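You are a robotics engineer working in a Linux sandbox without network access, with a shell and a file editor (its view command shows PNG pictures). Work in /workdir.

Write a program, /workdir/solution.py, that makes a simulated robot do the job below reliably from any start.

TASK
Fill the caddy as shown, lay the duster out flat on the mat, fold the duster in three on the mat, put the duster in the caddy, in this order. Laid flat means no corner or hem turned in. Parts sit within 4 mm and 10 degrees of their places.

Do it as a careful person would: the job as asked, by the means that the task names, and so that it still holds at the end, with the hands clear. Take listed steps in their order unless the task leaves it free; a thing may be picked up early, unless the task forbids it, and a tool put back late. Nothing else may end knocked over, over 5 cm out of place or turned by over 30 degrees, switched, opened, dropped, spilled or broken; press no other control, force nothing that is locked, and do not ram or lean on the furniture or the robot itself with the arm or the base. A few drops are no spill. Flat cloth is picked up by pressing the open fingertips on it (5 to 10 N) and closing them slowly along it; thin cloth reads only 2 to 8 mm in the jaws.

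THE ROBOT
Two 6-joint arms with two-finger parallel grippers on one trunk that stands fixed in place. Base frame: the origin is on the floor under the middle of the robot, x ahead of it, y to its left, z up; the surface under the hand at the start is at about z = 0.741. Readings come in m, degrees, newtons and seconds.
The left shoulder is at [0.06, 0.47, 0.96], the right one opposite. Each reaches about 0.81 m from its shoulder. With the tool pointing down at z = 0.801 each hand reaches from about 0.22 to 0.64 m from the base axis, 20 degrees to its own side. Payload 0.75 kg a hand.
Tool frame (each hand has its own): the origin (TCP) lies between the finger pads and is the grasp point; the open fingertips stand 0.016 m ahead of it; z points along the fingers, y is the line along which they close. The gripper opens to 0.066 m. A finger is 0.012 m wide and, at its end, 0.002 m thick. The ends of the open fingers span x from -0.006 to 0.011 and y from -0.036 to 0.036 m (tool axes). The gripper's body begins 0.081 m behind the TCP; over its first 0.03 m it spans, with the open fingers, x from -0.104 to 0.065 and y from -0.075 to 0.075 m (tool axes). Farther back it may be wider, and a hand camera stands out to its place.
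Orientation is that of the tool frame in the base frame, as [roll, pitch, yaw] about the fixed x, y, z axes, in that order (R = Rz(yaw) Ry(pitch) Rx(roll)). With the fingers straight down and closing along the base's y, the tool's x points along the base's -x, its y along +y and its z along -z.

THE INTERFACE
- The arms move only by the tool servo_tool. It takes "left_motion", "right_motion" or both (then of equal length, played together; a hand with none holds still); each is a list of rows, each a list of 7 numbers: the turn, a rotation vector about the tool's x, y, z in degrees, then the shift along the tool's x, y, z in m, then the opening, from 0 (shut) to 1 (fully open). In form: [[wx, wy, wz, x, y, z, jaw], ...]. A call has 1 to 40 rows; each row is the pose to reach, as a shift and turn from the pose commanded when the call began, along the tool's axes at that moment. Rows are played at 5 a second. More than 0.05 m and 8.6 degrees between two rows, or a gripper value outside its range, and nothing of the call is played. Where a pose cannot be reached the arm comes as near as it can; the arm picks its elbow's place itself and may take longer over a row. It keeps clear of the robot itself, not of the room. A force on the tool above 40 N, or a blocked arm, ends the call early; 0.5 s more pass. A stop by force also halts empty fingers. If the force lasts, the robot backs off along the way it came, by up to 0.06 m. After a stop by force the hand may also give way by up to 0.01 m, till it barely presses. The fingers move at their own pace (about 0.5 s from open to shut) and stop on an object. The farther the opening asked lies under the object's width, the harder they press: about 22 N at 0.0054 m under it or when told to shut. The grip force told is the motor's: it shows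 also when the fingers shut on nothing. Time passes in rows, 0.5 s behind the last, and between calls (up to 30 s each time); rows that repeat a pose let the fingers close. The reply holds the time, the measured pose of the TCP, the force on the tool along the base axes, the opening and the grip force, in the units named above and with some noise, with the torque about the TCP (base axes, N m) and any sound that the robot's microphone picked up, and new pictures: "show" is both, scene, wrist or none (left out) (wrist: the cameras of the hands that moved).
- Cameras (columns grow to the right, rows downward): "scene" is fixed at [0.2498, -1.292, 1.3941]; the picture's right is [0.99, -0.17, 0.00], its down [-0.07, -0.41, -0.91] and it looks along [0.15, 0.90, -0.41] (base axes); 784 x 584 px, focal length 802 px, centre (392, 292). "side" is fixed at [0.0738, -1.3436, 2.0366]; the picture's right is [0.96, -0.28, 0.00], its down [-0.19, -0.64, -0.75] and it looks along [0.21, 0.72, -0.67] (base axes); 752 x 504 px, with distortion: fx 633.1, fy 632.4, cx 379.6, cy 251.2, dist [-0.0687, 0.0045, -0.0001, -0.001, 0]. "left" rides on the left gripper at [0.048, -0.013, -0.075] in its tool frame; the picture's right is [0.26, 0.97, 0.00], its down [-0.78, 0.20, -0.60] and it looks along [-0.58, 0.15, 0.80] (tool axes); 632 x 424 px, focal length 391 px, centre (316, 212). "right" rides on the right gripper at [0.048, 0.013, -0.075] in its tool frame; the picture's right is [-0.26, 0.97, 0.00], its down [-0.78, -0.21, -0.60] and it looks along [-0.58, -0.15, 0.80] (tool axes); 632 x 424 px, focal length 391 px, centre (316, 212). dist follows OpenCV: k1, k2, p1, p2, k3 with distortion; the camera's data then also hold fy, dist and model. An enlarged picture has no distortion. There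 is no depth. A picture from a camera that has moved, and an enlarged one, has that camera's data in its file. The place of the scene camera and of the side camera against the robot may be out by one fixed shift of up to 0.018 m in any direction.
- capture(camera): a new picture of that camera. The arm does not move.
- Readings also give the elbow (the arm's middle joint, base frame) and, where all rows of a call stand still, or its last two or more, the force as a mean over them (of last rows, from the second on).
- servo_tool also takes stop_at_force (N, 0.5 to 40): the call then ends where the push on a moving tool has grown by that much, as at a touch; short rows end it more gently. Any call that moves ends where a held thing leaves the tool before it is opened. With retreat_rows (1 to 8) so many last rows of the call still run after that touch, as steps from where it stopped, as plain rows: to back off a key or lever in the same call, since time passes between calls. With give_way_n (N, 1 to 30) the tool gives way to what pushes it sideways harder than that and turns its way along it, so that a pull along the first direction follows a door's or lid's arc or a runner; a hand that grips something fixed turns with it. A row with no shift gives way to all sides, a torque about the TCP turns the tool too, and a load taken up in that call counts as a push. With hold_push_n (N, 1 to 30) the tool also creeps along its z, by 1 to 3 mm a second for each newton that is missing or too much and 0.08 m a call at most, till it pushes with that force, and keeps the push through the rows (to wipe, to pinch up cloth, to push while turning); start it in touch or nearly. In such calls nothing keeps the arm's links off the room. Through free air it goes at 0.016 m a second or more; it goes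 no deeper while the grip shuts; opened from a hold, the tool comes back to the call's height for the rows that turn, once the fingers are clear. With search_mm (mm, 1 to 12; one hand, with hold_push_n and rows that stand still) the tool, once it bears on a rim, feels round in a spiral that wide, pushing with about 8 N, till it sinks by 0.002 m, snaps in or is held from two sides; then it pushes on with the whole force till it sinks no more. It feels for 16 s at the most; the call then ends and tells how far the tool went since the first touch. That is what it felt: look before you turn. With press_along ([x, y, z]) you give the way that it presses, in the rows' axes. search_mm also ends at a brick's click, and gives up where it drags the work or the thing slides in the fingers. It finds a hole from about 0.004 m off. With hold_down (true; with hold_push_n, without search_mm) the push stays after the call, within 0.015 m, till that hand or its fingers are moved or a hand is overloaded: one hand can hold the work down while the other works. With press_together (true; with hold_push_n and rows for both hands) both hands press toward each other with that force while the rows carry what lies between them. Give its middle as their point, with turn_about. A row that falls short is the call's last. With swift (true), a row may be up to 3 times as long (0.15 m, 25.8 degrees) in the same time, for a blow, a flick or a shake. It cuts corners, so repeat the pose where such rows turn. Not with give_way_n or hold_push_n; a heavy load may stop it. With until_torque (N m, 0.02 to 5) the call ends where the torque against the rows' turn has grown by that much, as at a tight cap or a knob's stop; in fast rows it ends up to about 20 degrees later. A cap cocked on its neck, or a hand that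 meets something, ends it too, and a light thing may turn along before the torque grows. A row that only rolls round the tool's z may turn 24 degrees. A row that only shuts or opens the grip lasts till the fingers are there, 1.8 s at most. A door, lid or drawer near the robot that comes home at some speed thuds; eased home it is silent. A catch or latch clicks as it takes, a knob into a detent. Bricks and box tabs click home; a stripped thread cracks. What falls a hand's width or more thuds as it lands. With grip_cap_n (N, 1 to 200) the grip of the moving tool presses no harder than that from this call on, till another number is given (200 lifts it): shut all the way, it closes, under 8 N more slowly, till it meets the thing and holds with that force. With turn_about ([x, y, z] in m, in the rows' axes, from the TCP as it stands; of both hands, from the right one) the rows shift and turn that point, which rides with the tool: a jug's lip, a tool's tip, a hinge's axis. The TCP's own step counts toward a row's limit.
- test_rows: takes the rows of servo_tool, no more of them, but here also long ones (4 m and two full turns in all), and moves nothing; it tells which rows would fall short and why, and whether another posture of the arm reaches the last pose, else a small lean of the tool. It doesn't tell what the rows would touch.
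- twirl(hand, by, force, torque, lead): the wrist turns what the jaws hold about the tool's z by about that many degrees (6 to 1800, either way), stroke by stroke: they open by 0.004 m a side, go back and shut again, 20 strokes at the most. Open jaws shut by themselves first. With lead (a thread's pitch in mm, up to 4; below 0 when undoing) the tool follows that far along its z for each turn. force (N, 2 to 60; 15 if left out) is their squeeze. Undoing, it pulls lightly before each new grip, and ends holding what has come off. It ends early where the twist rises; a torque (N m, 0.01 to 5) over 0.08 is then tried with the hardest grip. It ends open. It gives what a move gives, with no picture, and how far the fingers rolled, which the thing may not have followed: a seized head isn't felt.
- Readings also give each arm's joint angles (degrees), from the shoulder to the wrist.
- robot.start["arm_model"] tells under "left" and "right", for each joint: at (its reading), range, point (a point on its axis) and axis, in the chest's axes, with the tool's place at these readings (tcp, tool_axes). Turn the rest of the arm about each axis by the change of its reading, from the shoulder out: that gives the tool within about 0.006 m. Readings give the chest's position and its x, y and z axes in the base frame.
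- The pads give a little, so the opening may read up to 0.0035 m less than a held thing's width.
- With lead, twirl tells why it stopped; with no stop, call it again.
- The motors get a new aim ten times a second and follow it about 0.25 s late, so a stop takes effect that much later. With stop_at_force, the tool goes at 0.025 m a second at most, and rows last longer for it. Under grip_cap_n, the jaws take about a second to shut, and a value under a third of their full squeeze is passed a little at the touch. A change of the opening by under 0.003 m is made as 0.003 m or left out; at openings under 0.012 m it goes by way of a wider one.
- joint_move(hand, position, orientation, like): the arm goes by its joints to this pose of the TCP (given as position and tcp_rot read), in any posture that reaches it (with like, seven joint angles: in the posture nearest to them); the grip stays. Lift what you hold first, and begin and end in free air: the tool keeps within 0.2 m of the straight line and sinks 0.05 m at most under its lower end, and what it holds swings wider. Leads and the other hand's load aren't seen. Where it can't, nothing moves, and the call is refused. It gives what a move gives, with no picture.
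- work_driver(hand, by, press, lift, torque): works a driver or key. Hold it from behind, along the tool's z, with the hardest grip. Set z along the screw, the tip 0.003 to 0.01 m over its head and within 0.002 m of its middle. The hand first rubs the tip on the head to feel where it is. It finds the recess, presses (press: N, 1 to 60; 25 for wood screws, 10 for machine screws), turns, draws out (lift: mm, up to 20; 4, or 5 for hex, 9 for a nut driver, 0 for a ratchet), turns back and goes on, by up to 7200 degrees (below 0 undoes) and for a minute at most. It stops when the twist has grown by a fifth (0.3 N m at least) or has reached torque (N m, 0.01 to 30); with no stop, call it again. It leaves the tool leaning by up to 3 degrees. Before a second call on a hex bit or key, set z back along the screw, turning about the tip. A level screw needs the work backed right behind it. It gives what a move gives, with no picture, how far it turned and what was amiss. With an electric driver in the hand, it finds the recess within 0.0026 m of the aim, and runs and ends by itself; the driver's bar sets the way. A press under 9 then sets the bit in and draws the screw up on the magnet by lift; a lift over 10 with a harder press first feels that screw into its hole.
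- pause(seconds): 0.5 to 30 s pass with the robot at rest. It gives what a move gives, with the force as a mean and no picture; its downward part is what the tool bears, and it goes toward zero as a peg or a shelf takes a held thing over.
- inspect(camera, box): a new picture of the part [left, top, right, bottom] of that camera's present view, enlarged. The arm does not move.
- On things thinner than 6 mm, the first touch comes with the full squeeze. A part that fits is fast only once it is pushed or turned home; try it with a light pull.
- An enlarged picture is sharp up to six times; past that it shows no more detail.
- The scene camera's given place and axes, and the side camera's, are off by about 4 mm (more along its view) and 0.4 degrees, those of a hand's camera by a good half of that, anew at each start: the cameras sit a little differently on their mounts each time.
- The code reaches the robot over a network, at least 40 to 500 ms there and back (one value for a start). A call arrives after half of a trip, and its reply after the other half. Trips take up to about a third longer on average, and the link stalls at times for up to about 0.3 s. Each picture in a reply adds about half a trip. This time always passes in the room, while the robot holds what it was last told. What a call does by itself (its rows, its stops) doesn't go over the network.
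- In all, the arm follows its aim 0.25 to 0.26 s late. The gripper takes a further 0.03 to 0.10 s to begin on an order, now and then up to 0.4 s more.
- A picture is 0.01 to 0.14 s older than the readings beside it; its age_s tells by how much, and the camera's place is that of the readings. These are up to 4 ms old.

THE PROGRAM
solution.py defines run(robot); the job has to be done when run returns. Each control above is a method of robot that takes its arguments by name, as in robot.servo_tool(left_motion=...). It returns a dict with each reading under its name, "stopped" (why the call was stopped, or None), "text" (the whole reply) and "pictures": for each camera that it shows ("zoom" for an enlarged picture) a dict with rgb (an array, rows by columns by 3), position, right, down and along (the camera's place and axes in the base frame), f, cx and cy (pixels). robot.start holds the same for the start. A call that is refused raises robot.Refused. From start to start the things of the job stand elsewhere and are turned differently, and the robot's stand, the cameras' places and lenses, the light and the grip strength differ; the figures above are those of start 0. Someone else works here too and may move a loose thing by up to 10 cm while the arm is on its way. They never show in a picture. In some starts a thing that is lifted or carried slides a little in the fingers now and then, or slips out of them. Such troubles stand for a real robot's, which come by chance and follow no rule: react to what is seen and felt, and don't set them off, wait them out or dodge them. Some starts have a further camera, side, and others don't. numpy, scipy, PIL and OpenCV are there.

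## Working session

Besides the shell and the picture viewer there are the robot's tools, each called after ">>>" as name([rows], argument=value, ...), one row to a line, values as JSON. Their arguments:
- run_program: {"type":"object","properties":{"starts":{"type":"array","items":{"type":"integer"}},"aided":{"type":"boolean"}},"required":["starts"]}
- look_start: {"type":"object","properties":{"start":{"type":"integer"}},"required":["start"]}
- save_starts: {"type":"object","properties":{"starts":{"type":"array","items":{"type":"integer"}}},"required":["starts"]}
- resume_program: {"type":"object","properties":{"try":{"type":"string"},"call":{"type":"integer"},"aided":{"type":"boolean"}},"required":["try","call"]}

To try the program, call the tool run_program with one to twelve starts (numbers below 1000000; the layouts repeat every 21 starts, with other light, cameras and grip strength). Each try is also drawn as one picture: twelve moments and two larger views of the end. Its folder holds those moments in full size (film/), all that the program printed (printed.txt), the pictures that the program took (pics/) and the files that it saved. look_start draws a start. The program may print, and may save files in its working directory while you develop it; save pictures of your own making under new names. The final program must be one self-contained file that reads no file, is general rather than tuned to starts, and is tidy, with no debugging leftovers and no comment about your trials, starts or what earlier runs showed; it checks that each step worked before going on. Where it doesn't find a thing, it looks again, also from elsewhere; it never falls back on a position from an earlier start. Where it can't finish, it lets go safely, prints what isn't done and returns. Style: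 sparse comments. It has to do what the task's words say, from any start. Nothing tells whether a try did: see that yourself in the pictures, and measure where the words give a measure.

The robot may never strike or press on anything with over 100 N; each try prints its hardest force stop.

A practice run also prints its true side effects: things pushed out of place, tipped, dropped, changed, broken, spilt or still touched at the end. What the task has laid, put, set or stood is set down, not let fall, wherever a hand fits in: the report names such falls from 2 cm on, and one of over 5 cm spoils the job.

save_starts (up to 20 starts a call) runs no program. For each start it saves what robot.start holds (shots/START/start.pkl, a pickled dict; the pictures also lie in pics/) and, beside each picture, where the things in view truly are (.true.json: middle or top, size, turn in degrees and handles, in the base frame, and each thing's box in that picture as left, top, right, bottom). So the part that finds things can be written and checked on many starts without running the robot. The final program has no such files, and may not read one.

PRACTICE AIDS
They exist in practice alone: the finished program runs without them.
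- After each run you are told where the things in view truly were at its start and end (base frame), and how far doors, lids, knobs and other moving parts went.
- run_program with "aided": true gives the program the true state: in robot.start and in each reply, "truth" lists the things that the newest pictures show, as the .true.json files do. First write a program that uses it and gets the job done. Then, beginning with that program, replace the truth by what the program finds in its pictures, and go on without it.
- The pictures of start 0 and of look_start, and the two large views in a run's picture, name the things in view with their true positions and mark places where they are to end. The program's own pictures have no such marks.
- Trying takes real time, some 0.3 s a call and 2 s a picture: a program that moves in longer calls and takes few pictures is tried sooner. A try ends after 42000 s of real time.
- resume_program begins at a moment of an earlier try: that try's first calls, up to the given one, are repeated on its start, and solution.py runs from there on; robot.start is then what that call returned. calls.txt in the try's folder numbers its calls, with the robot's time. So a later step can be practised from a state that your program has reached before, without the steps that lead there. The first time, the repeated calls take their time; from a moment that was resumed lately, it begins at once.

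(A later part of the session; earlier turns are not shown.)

View /workdir/v/m.jpg

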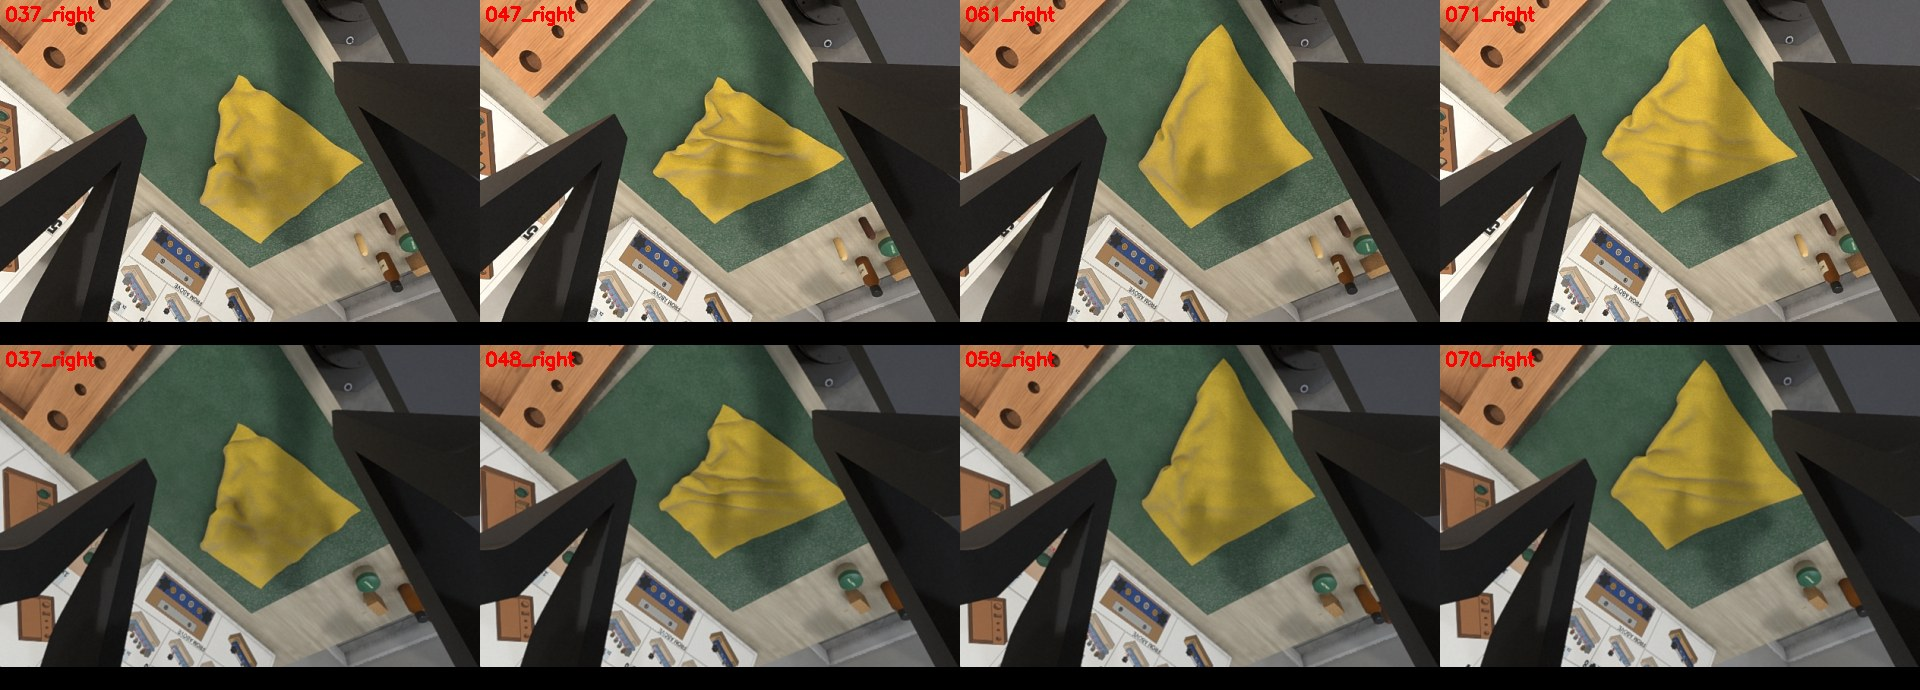

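```bash
cd /workdir && cat src/a_core.py
```

```text
"""Fill the care kit caddy, then spread, fold and stow the duster."""
import cv2
import numpy as np
from scipy import ndimage
from scipy.optimize import least_squares
from scipy.spatial.transform import Rotation

BENCH = 0.740
MAT_TOP = BENCH + 0.003
BENCH_RGB = np.array([180.0, 170.0, 150.0])
MAT_HALF = np.array([0.1847, 0.2497])
OPENING = 0.066
TIP = np.array([0.0035, 0.0, 0.016])
WRIST = 0.200
EASY_REACH = 0.562
FULL_REACH = 0.588
UP = np.array([0.0, 0.0, 1.0])
JOINTS = [0, 1, 3, 4, 5, 6]
# How far each joint gives per N m.
GIVE = np.radians([0.17, 0.17, 0.09, 0.43, 0.27, 0.54])


class Failed(Exception):
    """A step could not be done."""


def unit(v):
    v = np.asarray(v, float)
    return v / (np.linalg.norm(v, axis=-1, keepdims=True) + 1e-12)


def norm(v):
    return float(np.linalg.norm(v))


def turn(vector):
    return cv2.Rodrigues(np.asarray(vector, float))[0]


def turn_of(matrix):
    return Rotation.from_matrix(matrix).as_rotvec()


def heading(degrees):
    return np.array([np.cos(np.radians(degrees)), np.sin(np.radians(degrees))])


def bearing(v):
    return float(np.degrees(np.arctan2(v[1], v[0])))


def wrap(degrees, period=360.0):
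    return (degrees + period / 2) % period - period / 2


def at(xy, z):
    return np.array([xy[0], xy[1], z], float)


def planar(degrees):
    c, s = heading(degrees)
    return np.array([[c, -s], [s, c]])


def tool(facing, lean=0.0, toward=None):
    """Fingers down, closing across `facing`, along which the camera looks; they lean that way, or `toward`."""
    toward = facing if toward is None else toward
    return Rotation.from_euler("ZYZ", [toward, -lean, facing - toward], degrees=True).as_matrix() @ np.diag([-1.0, 1.0, -1.0])


class Arm:
    """One arm: its readings, what it was told, and the corrections that give its true pose."""

    def __init__(self, name, start):
        model = start["arm_model"][name]
        chest = np.array(start["chest position"])
        self.name = name
        self.side = 1.0 if name == "left" else -1.0
        self.zero = np.radians(model["at"])[JOINTS]
        self.limits = np.radians(model["range"])[JOINTS]
        self.points = np.array(model["point"])[JOINTS] + chest
        self.axes = unit(np.array(model["axis"])[JOINTS])
        self.home = np.array(model["tcp"]) + chest, Rotation.from_matrix(np.array(model["tool_axes"]).T).as_matrix()
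        self.shoulder = self.points[1]
        self.offset = np.zeros(6)
        self.mount = np.zeros(6)
        self.read(start)
        self.jaw = 1.0
        # Per joint: the error of `told` and the friction against its usual size, with their covariance.
        self.play = np.tile([0.0, 1.0], (6, 1))
        self.doubt = np.tile(np.diag([0.0, 0.3 ** 2]), (6, 1, 1))
        self.resync()
        picture = start["pictures"][name]
        p, R = self.reading
        self.eye = R.T @ (picture["position"] - p), R.T @ axes_of(picture)

    def chain(self, q):
        R, t = np.eye(3), np.zeros(3)
        axes, points = [], []
        for axis, point, angle in zip(self.axes, self.points, q - self.zero):
            axes.append(R @ axis)
            points.append(R @ point + t)
            step = turn(axis * angle)
            t = t + R @ (point - step @ point)
            R = R @ step
        return R @ self.home[0] + t, R @ self.home[1], np.array(axes), np.array(points)

    def forward(self, q):
        return self.chain(q)[:2]

    def jacobian(self, q):
        p, _, axes, points = self.chain(q)
        return np.vstack([np.cross(axes, p - points).T, axes.T])

    def inverse(self, p, R, q):
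        q = np.array(q, float)
        for _ in range(40):
            p1, R1, axes, points = self.chain(q)
            error = np.r_[p - p1, turn_of(R @ R1.T)]
            if np.abs(error).max() < 2e-6:
                break
            J = np.vstack([np.cross(axes, p1 - points).T, axes.T])
            step = np.linalg.solve(J.T @ J + 1e-6 * np.eye(6), J.T @ error)
            q += step * min(1.0, 0.4 / np.abs(step).max())
            q[2] = max(q[2], np.radians(18))
        return q

    def read(self, reply):
        get = lambda key: np.array(reply[f"{self.name}_{key}"], float)
        self.reading = get("position"), Rotation.from_euler("xyz", get("tcp_rot"), degrees=True).as_matrix()
        self.q = self.inverse(*self.reading, np.radians(get("joint angles"))[JOINTS])
        self.gap = float(get("finger_gap"))
        self.squeeze = float(get("gripper_force"))
        self.force = np.array(reply.get(f"{self.name}_mean force", get("wrist_force")), float)

    def resync(self):
        """Take the present pose as the commanded one, as the robot does after a stop."""
        self.told = self.reading
        self.aim_q = self.q.copy()
        self.slip = np.zeros(6)
        self.play[:, 0] = 0
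        self.doubt[:, 0, :] = self.doubt[:, :, 0] = 0
        self.doubt[:, 0, 0] = np.radians(0.6) ** 2

    def drag(self, q):
        """The usual sag and friction of the joints, as angles."""
        p, R = self.forward(q)
        lever = max(norm((p - 0.12 * R[:, 2] - self.shoulder)[:2]), 0.3) - 0.35
        return np.radians([0, -4.2 * lever, 0, 0, 0, 0]), np.radians([0.14, 0.75 + 2.2 * lever, 0.45, 0.25, 0.35, 0.15])

    def learn(self):
        """Update the friction model from where a move through free air has ended."""
        sag, friction = self.drag(self.q)
        lag = self.inverse(*self.told, self.q) - self.q - sag
        for j in np.flatnonzero(np.abs(self.slip) > 0.99):
            h = np.array([1.0, self.slip[j] * friction[j]])
            P = self.doubt[j] + np.diag([np.radians(0.12) ** 2, 0.03 ** 2])
            gain = P @ h / (h @ P @ h + np.radians(0.2) ** 2)
            self.play[j] += gain * np.clip(lag[j] - h @ self.play[j], -0.025, 0.025)
            self.doubt[j] = P - np.outer(gain, h @ P)
        self.play[:, 1] = np.clip(self.play[:, 1], 0.3, 2.2)

    @property
    def pose(self):
        return self.forward(self.q + self.offset)

    @property
    def aim(self):
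        return self.forward(self.aim_q + self.offset)

    def facing(self, xy):
        return bearing(np.asarray(xy)[:2] - self.shoulder[:2])

    def stretch(self, p, R):
        return norm(p - WRIST * R[:, 2] - self.shoulder)

    def lean_for(self, tips, facing, toward=None, least=0.0, most=38.0):
        """The smallest lean with which the fingertips reach all these points with ease, or just."""
        for lean in np.arange(least, most + 0.1, 1.0):
            R = tool(facing, lean, toward)
            stretch = max(self.stretch(tip - R @ TIP, R) for tip in tips)
            if stretch <= EASY_REACH + (FULL_REACH - EASY_REACH) * (lean / most) ** 2:
                return float(lean)
        return None

    def path(self, *stops, speed=0.18, spin=33.0, rows=None, rest=0):
        """Rows (place, axes, jaw) from the present aim through the stops; None keeps a value."""
        p0, R0 = self.aim
        jaw0, out = self.jaw, []
        for stop in stops:
            p, R, jaw = (tuple(stop) + (None, None))[:3]
            p = p0 if p is None else np.asarray(p, float)
            R = R0 if R is None else R
            jaw = jaw0 if jaw is None else jaw
            swing = self.swing(p0, R0, p, R)
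            n = rows or int(np.ceil(max(1, 5 * norm(p - p0) / speed, 5 * swing[0] / spin)))
            for t in np.arange(1, n + 1) / n:
                out.append((p0 + (p - p0) * t, swing[1](t), jaw0 + (jaw - jaw0) * t))
            p0, R0, jaw0 = p, R, jaw
        return out + out[-1:] * rest

    def swing(self, p0, R0, p1, R1):
        """Angle and course of a turn that keeps the wrist's roll off its end stops."""
        f0, f1 = (bearing([R[1, 1], -R[0, 1]]) for R in (R0, R1))
        a0, a1 = self.facing(p0), self.facing(p1)
        yaw = np.radians(wrap(f1 - a1) - wrap(f0 - a0) + wrap(a1 - a0))
        rest = turn_of(R0.T @ turn(-yaw * UP) @ R1)
        return np.degrees(np.hypot(yaw, norm(rest))), lambda t: turn(t * yaw * UP) @ R0 @ turn(t * rest)

    def commands(self, path, push=None):
        """Commanded poses for a path of true poses, with sag and friction made up for."""
        aim, slip, out = self.aim_q, self.slip, []
        for p, R, jaw in path:
            q = self.inverse(p, R, aim + self.offset) - self.offset
            sag, friction = self.drag(q)
            slip = np.clip(slip + 3.0 * (q - aim) / friction, -1, 1)
            aim, told = q, q + sag + self.play[:, 0] + slip * friction * self.play[:, 1]
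            if push:
                told = told + GIVE * (self.jacobian(q)[:3].T @ (-push * UP))
            told[2] = max(told[2], np.radians(16))
            out.append((self.forward(told), jaw, aim, slip))
        return out


def axes_of(picture):
    return np.array([picture["right"], picture["down"], picture["along"]], float).T


def rough_gain(rgb):
    """Gains that give the pale parts of a picture the bench's share of red."""
    pixels = cv2.blur(np.asarray(rgb, np.float32), (5, 5))[::3, ::3].reshape(-1, 3)
    pale = pixels[(pixels.min(1) > 0.6 * np.percentile(pixels[:, 1], 90)) & (pixels.max(1) < 1.45 * pixels.min(1))]
    red = np.median(pale[:, 0] / pale[:, 1]) if len(pale) > 300 else BENCH_RGB[0] / BENCH_RGB[1]
    return np.array([BENCH_RGB[0] / BENCH_RGB[1] / red, 1.0, 1.0])


class View:
    """A picture with the corrected place of its camera."""

    def __init__(self, picture, gain, arm=None, shift=None):
        self.rgb = np.asarray(picture["rgb"], np.float32) * np.float32(gain)
        self.f = np.array([picture["f"], picture.get("fy", picture["f"])], float)
        self.centre = np.array([picture["cx"], picture["cy"]], float) - 0.5
        if picture.get("dist") is not None:
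            K = np.array([[self.f[0], 0, self.centre[0]], [0, self.f[1], self.centre[1]], [0, 0, 1]])
            self.rgb = cv2.undistort(self.rgb, K, np.array(picture["dist"], float))
        self.given = np.array(picture["position"], float), axes_of(picture)
        self.c, self.C = self.given
        self.arm = arm.name if arm else None
        if arm:
            self.q, self.gap = arm.q.copy(), arm.gap
            self.read = arm.forward(self.q)
            self.correct(arm, arm.offset, arm.mount)
        elif shift is not None:
            self.move(shift)

    def correct(self, arm, offset, mount):
        p, R = self.tool = arm.forward(self.q + offset)
        swing = R @ self.read[1].T
        self.C = swing @ self.given[1] @ turn(mount[:3])
        self.c = p + swing @ (self.given[0] - self.read[0] + self.given[1] @ mount[3:])

    def move(self, shift):
        self.C, self.c = self.given[1] @ turn(shift[:3]), self.given[0] + shift[3:]

    def project(self, points):
        local = (np.asarray(points, float) - self.c) @ self.C
        return local[..., :2] / np.maximum(local[..., 2:], 1e-4) * self.f + self.centre

    def rays(self, pixels):
        flat = (np.asarray(pixels, float) - self.centre) / self.f
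        return np.concatenate([flat, np.ones(flat.shape[:-1] + (1,))], -1) @ self.C.T

    def onto(self, pixels, z):
        rays = self.rays(pixels)
        return self.c + rays * ((z - self.c[2]) / np.minimum(rays[..., 2:], -1e-3))

    def inside(self, pixels, margin=0):
        h, w = self.rgb.shape[:2]
        u, v = pixels[..., 0], pixels[..., 1]
        return (u >= margin) & (u <= w - 1 - margin) & (v >= margin) & (v <= h - 1 - margin)

    def sample(self, image, points, outside=0):
        """The image's values at a grid of points in the room."""
        uv = np.clip(self.project(points), -1e4, 1e4).astype(np.float32)
        return cv2.remap(image, uv[..., 0], uv[..., 1], cv2.INTER_LINEAR, borderValue=outside)


class Rig:
    """The robot, moved and seen in true coordinates."""

    def __init__(self, robot):
        self.robot = robot
        self.left, self.right = self.arms = [Arm(name, robot.start) for name in ("left", "right")]
        self.fixed = {name: np.zeros(6) for name in ("scene", "side") if name in robot.start["pictures"]}
        self.gain = {name: rough_gain(picture["rgb"]) for name, picture in robot.start["pictures"].items()}
        self.stopped = None

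    def take(self, reply):
        for arm in self.arms:
            arm.read(reply)
        self.stopped = reply["stopped"]
        self.text = reply["text"]
        return reply

    def view(self, name, picture):
        if name in self.fixed:
            return View(picture, self.gain[name], shift=self.fixed[name])
        return View(picture, self.gain[name], getattr(self, name))

    def look(self, name, box=None):
        if box is None:
            return self.view(name, self.robot.capture(camera=name)["pictures"][name])
        return self.view(name, self.robot.inspect(camera=name, box=[int(v) for v in box])["pictures"]["zoom"])

    def play(self, paths, push=None, touch=False, **options):
        """Play {arm: rows}; returns False if the robot stopped early."""
        n = max(len(path) for path in paths.values())
        paths = {arm: path + path[-1:] * (n - len(path)) for arm, path in paths.items()}
        free = push is None and not touch and not options
        push = push or {}
        for _ in range(3):
            if self.send(self.subdivide({arm: arm.commands(path, push.get(arm)) for arm, path in paths.items()}), **options):
                for arm in paths if free else ():
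                    arm.learn()
                return True
            # With a straight elbow, friction alone can read as an overload: go on more slowly.
            if not (free and "limit" in self.stopped and any(arm.q[2] < np.radians(60) for arm in paths)):
                break
            done = np.argmin(sum(np.array([norm(row[0] - arm.pose[0]) + 0.1 * norm(row[1] - arm.pose[1]) for row in path])
                                 for arm, path in paths.items()))
            paths = {arm: arm.path(*path[done:], rows=2) for arm, path in paths.items()}
        return False

    def send(self, plans, **options):
        for first in range(0, len(next(iter(plans.values()))), 40):
            motions = {}
            for arm, plan in plans.items():
                p0, R0 = arm.told
                motions[arm.name + "_motion"] = [
                    np.r_[np.degrees(turn_of(R0.T @ R)), R0.T @ (p - p0), np.clip(jaw, 0, 1)].tolist()
                    for (p, R), jaw, _, _ in plan[first:first + 40]]
            self.take(self.robot.servo_tool(**motions, **options))
            for arm, plan in plans.items():
                arm.told, arm.jaw, arm.aim_q, arm.slip = plan[first:first + 40][-1]
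                if self.stopped:
                    arm.resync()
            if self.stopped:
                return False
        return True

    @staticmethod
    def subdivide(plans):
        """Split the rows that are too long for the robot."""
        out = {arm: [] for arm in plans}
        last = {arm: arm.told for arm in plans}
        for step in zip(*plans.values()):
            moves = [(row[0][0] - last[arm][0], turn_of(last[arm][1].T @ row[0][1])) for arm, row in zip(plans, step)]
            n = int(np.ceil(max(max(norm(d) / 0.048, np.degrees(norm(w)) / 8.3, 1) for d, w in moves)))
            for arm, row, (d, w) in zip(plans, step, moves):
                p, R = last[arm]
                out[arm] += [((p + d * k / n, R @ turn(w * k / n)),) + row[1:] for k in range(1, n + 1)]
                last[arm] = row[0]
        return out

    def move(self, arm, *stops, speed=0.18, spin=33.0, rows=None, rest=0, **options):
        return self.play({arm: arm.path(*stops, speed=speed, spin=spin, rows=rows, rest=rest)}, **options)

    def settle(self, *arms, within=0.0015, tries=3):
        """Nudge the joints till the tools are where they were aimed."""
        for _ in range(tries):
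            plans = {}
            for arm in arms:
                if norm(arm.pose[0] - arm.aim[0]) > within:
                    error, told = arm.aim_q - arm.q, arm.inverse(*arm.told, arm.q)
                    slip = np.where(np.abs(error) > np.radians(0.12), np.sign(error), arm.slip)
                    told = told + error + 0.8 * (slip - arm.slip) * arm.drag(arm.q)[1] * arm.play[:, 1]
                    told[2] = max(told[2], np.radians(16))
                    plans[arm] = [(arm.forward(told), arm.jaw, arm.aim_q, slip)]
            if not plans or not self.send(self.subdivide(plans)):
                return
            for arm in plans:
                arm.learn()
```

```bash
cd /workdir && cat exp/harness.py exp/cloth0.py exp/e6.py
```

```text
import pickle, time, os, sys, traceback
np.set_printoptions(precision=4, suppress=True, linewidth=170)
class Tap:
    def __init__(s, robot):
        s._r=robot; s.start=robot.start; s.Refused=robot.Refused; s.log=[]; s.t0=time.time(); s.last=robot.start; s.truth=robot.start.get('truth',[]); s.time=robot.start.get('time',0)
        s.log.append(('start',{},s.strip(robot.start)))
    def strip(s,r):
        e={k:v for k,v in r.items() if k!='pictures'}
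        e['pictures']={c:{a:b for a,b in p.items() if a!='rgb'} for c,p in r.get('pictures',{}).items()}; e['wall']=time.time()-s.t0
        return e
    def __getattr__(s,name):
        f=getattr(s._r,name)
        def call(**kw):
            r=f(**kw); s.log.append((name,kw,s.strip(r))); s.truth=r.get('truth',s.truth)
            if 'time' in r: s.last=r; s.time=r['time']
            if r.get('stopped'): say('STOPPED',r['stopped'][:150])
            return r
        return call
    @property
    def n(s): return len(s.log)-1
TAP=None
START=int((os.getcwd().split('start')[-1] or '0').split('_')[0]) if 'start' in os.getcwd() else 0
def truth(name,key=None):
    for t in TAP.truth:
        if t['name']==name and (key is None or key in t): return t
def say(*a):
    with open('notes.txt','a') as f: print(f'[{TAP.n} t={TAP.time:.0f} w={time.time()-TAP.t0:.0f}]',*a,file=f)
def show(arm,t=''):
    p,R=arm.pose; a,A=arm.aim
    say(t,arm.name,'p',p,'err',((p-a)*1e3).round(1),np.degrees(turn_of(R@A.T)).round(1),'F',arm.force.round(1),'gap',arm.gap,arm.squeeze)
def dump(obj,name):
    import io
    class P(pickle.Pickler):
        def persistent_id(s,o):
            if o is TAP: return 'robot'
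            if isinstance(o,type) and o.__module__==__name__: return 'cls:'+o.__name__
            return None
        def reducer_override(s,o):
            if type(o).__module__==__name__ and not isinstance(o,type) and hasattr(o,'__dict__') and not callable(o):
                return (object.__new__,(type(o),),o.__dict__)
            return NotImplemented
    with open(f'ck_{name}_{TAP.n}.pkl','wb') as f: P(f).dump(obj)
    say('checkpoint',name)
def load(path):
    class U(pickle.Unpickler):
        def persistent_load(s,pid): return TAP if pid=='robot' else globals()[pid[4:]]
    return U(open(path,'rb')).load()
def run(robot):
    global TAP
    TAP=Tap(robot)
    try: main(TAP)
    except Exception: traceback.print_exc(file=sys.stdout)
    finally:
        say('end'); pickle.dump(TAP.log,open('log.pkl','wb'))
SIDE=0.28
def duster(t=''):
    d=truth('duster')
    if d: say(t,'duster',d['own_corners'],d['lies_open'],d['top_z'])
    return d
def snap(rig,t=''):
    rig.look('side' if 'side' in rig.fixed else 'scene',ZOOM[0]); return duster(t)
ZOOM=[None]
def set_zoom(rig,mat):
    n='side'; v=rig.view(n,rig.robot.start['pictures'][n]) if n in rig.robot.start.get('pictures',{}) else rig.look(n)
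    uv=v.project([at(mat[:2]+[sx*0.22,sy],z) for sx in(-1,1) for sy in(-0.45,0.3) for z in(0.74,0.85)])
    lo,hi=np.maximum(uv.min(0),0),np.minimum(uv.max(0),np.array(v.rgb.shape[1::-1])-1); ZOOM[0]=np.r_[lo,hi]
def held(arm,tip,R,jaw=None):
    return tip+0.0053*abs(R[2,0])*UP-R@TIP,R,jaw
def lean(arm,tips,f,toward=None):
    l=arm.lean_for(tips,f,toward)
    if l is None: say('OUT OF REACH',arm.name,tips[0]); l=38
    return l
def press(rig,spots,width,force=6.5,z=MAT_TOP+0.002,over=0.05,also={}):
    j=width/OPENING; P={a:held(a,at(xy,z),tool(f,lean(a,[at(xy,z),at(xy,z+over)]+also.get(a,[]),f))) for a,(xy,f) in spots.items()}
    rig.play({a:a.path((p+over*UP,R,j)) for a,(p,R,_) in P.items()})
    rig.play({a:a.path((p+0.015*UP,),speed=0.08) for a,(p,R,_) in P.items()}); rig.settle(*P,within=0.003,tries=2)
    push={a:force for a in P}
    for _ in range(3):
        rig.play({a:a.path((p,),speed=0.05) for a,(p,R,_) in P.items()},push=push)
        miss={a:force+4-a.force[2] for a in P}
        say('press',[(a.name,round(push[a],1),a.force.round(1),((a.pose[0]-a.aim[0])*1e3).round(1)) for a in P])
        if max(map(abs,miss.values()))<2.5: break
        for a in P: push[a]+=miss[a]
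    return push
def pinch(rig,spots,width=0.03,rows=2,**kw):
    push=press(rig,spots,width,**kw); j=width/OPENING
    for k in range(2):
        if rig.play({a:[a.aim+(j*(1-k/rows),) for k in range(1,rows+1)] if k==0 else [a.aim+(0.0,)] for a in spots},push=push): break
    say('shut',[(a.name,a.gap,a.squeeze) for a in spots])
def tip_of(a): p,R=a.aim; return p+R@TIP-0.0053*abs(R[2,0])*UP
def track(points,step=0.022,n=None):
    P=np.array(points,float); s=np.r_[0,np.cumsum(np.linalg.norm(np.diff(P,axis=0),axis=1))]
    n=n or max(1,int(np.ceil(s[-1]/step))); t=np.linspace(0,s[-1],n+1)[1:]
    return np.stack([np.interp(t,s,P[:,k]) for k in range(3)],1)
def carry(rig,ways,facing={},step=0.022,**kw):
    """ways: {arm: tip waypoints}; leans toward the reach as needed"""
    W={a:[tip_of(a)]+[np.array(p,float) for p in w] for a,w in ways.items()}; m=len(next(iter(W.values())))
    T={a:[] for a in W}
    for i in range(m-1):
        n=max(len(track(w[i:i+2],step)) for w in W.values())
        for a,w in W.items(): T[a]+=list(track(w[i:i+2],n=n))
    paths={}
    for a,t in T.items():
        R0=a.aim[1]; k=np.arange(len(t)); tilt=np.cross(-UP,R0[:,2]); l0=np.degrees(np.arcsin(norm(tilt))); 
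        flat=turn(-unit(tilt)*np.radians(l0))@R0; f0=bearing(-flat[:2,0]); v0=l0*unit(R0[:2,2])
        F=f0+wrap(facing.get(a,f0)-f0)*(k+1)/len(t)
        need=np.array([lean(a,[p],f,a.facing(p)) for p,f in zip(t,F)]); need=(need[None]-2.5*np.abs(k[:,None]-k[None])).max(1)
        v=v0; rows=[]
        for p,f,l in zip(t,F,need):
            goal=l*heading(a.facing(p))
            if v@heading(a.facing(p))<l: v=v+unit(goal-v)*min(4,norm(goal-v))
            rows.append(held(a,p,tool(f,norm(v),bearing(v)),a.jaw))
        paths[a]=rows
    return rig.play(paths,**kw)
def release(rig,arms,width=0.035,up=0.07,push=None):
    if push: rig.play({a:a.path((None,)) for a in arms},push={a:push for a in arms})
    rig.play({a:a.path((None,None,width/OPENING)) for a in arms},touch=True,push={a:push for a in arms})
    lift(rig,arms,up)
def lift(rig,arms,up=0.07):
    rig.play({a:a.path((a.aim[0]+up*UP-0.04*at(a.aim[1][:2,2],0),),speed=0.12) for a in arms})
def slide(rig,ways,width=0.015,force=4):
    F={a:a.facing(w[-1]) for a,w in ways.items()}; z=MAT_TOP+0.002
    push=press(rig,{a:(w[0],F[a]) for a,w in ways.items()},width,force,also={a:[at(p,z) for p in w] for a,w in ways.items()})
    rig.play({a:a.path(*[held(a,at(p,z),a.aim[1]) for p in w[1:]],rows=max(2,int(max(norm(v[1]-v[0]) for v in ways.values())/0.012))) for a,w in ways.items()},push=push)
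    say('slid',[(a.name,a.force.round(1),((a.pose[0]-a.aim[0])*1e3).round(1)) for a in ways])
    lift(rig,list(ways))
def overview(rig,c,arms=None):
    P={}
    for a in rig.arms:
        u=unit(np.array(c)-a.shoulder[:2]); eye=np.r_[np.array(c)-0.24*u,BENCH+0.46]
        while True:
            tilt=np.degrees(np.arctan2(norm(c-eye[:2]),0.46))
            p,R=eye_pose(a,eye,bearing(u)-a.side*14,tilt-33)
            if a.stretch(p,R)<0.55: break
            eye[:2]-=0.01*u
        P[a]=a.path((p,R,1.0),speed=0.22)
    rig.play(P)
    return [rig.look(a.name) for a in arms or rig.arms]
def main(robot):
    V={1:dict(w=0.04,out=0.008,f=0),2:dict(w=0.04,out=-0.006,f=0),3:dict(w=0.06,out=0,f=90),6:dict(w=0.055,out=0.012,f=0)}[START]
    rig=Rig(robot); sv=survey_bench(rig); L,Rr=rig.arms; m=sv.mat; set_zoom(rig,m)
    shift=m[:2]-np.array(truth('mat')['top'][:2]); tray=truth('caddy','top') or [t for t in robot.start['truth'] if t['name']=='caddy' and 'top' in t][0]
    def corners(t):
        overview(rig,mid,[Rr]); return np.array(duster(t)['own_corners'])[:,:2]+shift
    x0=m[0]-MAT_HALF[0]+0.022; yc=np.clip(0,m[1]-0.09,m[1]+0.09); mid=np.array([x0+0.14,yc])
    C=np.array(snap(rig,'start')['own_corners'])[:,:2]+shift; g=C[1]+0.03*unit(C.mean(0)-C[1])
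    rig.move(Rr,([0.3,-0.35,1.0],tool(0)))
    pinch(rig,{L:(g,-45)},0.03,z=BENCH+0.002)
    goal=np.array([x0+0.09,max(yc-0.10,-0.08)])
    carry(rig,{L:[at(g,0.765),at(goal,0.765),at(goal,MAT_TOP+0.002)]},step=0.03)
    release(rig,[L],push=2); C=corners('dragged')
    T=mid+0.14*np.array([[-1,1],[-1,-1],[1,-1],[1,1]])
    for n,(i,j) in enumerate([(0,2),(3,1),(0,2)]):
        if n==2 and truth('duster')['lies_open']>0.97 and np.abs(C-T).max()<0.012: break
        inw=lambda P,k:0.028*unit(unit(P[k-1]-P[k])+unit(P[(k+1)%4]-P[k]))
        slide(rig,{a:[C[k]+inw(C,k),T[k]+0.7*inw(T,k)] for a,k in((L,i),(Rr,j))})
        C=corners('slid'); say(((C-T)*1e3).round(0).tolist())
    dump((rig,sv),'flat')
    w=0.028; inset=0.011
    for far in(True,False):
        (a,b),(c,d)=((C[3],C[2]),(C[0],C[1])) if far else ((C[0],C[1]),(C[3],C[2]))
        if far: e=unit(b-a); n=np.array([-e[1],e[0]]); n*=np.sign(n@(c-a)); base=(c+d)/2
        else: n=-n
        s=w/2+0.01; G={L:a+s*e+inset*n,Rr:b-s*e+inset*n}; f=bearing(-n if far else n)
        pinch(rig,{k:(g,f) for k,g in G.items()},w)
        Lp=SIDE/3-inset; gather={L:0.004*e,Rr:-0.004*e}
        carry(rig,{k:[at(g+gather[k]+n*u*Lp,MAT_TOP+h) for u,h in((0.3,0.35*Lp),(1.0,0.9*Lp),(1.65,0.45*Lp),(1.96,0.009))] for k,g in G.items()},step=0.015)
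        say('held',[(a.name,a.gap,a.squeeze) for a in rig.arms]); snap(rig,'over')
        release(rig,rig.arms,0.03,0.05); C2=corners('folded')
    dump((rig,sv),'folded')
    end=np.array([x0+0.14,(C2[1,1]+C2[2,1])/2]); w=V['w']
    g=end+[0,w/2-V['out']] if V['f']==0 else end+[0,0.02]
    rig.move(L,([0.3,0.35,1.0],tool(0)))
    pinch(rig,{Rr:(g,V['f'])},w,force=7.5,z=MAT_TOP+(0.001 if V['out']>0 else 0.005)); rig.look('right')
    carry(rig,{Rr:[at(g+[0,0.03],0.80),at(g+[0,0.14],0.95),at(g+[0,0.12],1.05)]},step=0.025); say(Rr.gap); snap(rig,'hung'); rig.look('scene')
    c=np.array(tray['top'][:2])+shift; u=heading(tray['yaw']+90)
    carry(rig,{Rr:[at(g+[0,0.05],1.13),at(c+0.08*u,1.13)]},{Rr:V['f']-90+tray['yaw']+90},step=0.025)
    carry(rig,{Rr:[at(c+0.10*u,1.07),at(c+0.15*u,1.03)]},step=0.02); rig.look('scene'); duster('above')
    carry(rig,{Rr:[at(c+0.145*u,1.005),at(c+0.02*u,0.90),at(c-0.115*u,0.775),at(c-0.125*u,0.755)]},step=0.018); rig.look('scene'); duster('laid')
    release(rig,[Rr],w*0.8,0.1); rig.move(Rr,(at(c-0.15*u,1.05),tool(0,-5),1.0)); rig.look('right'); rig.look('scene'); duster('end')
```

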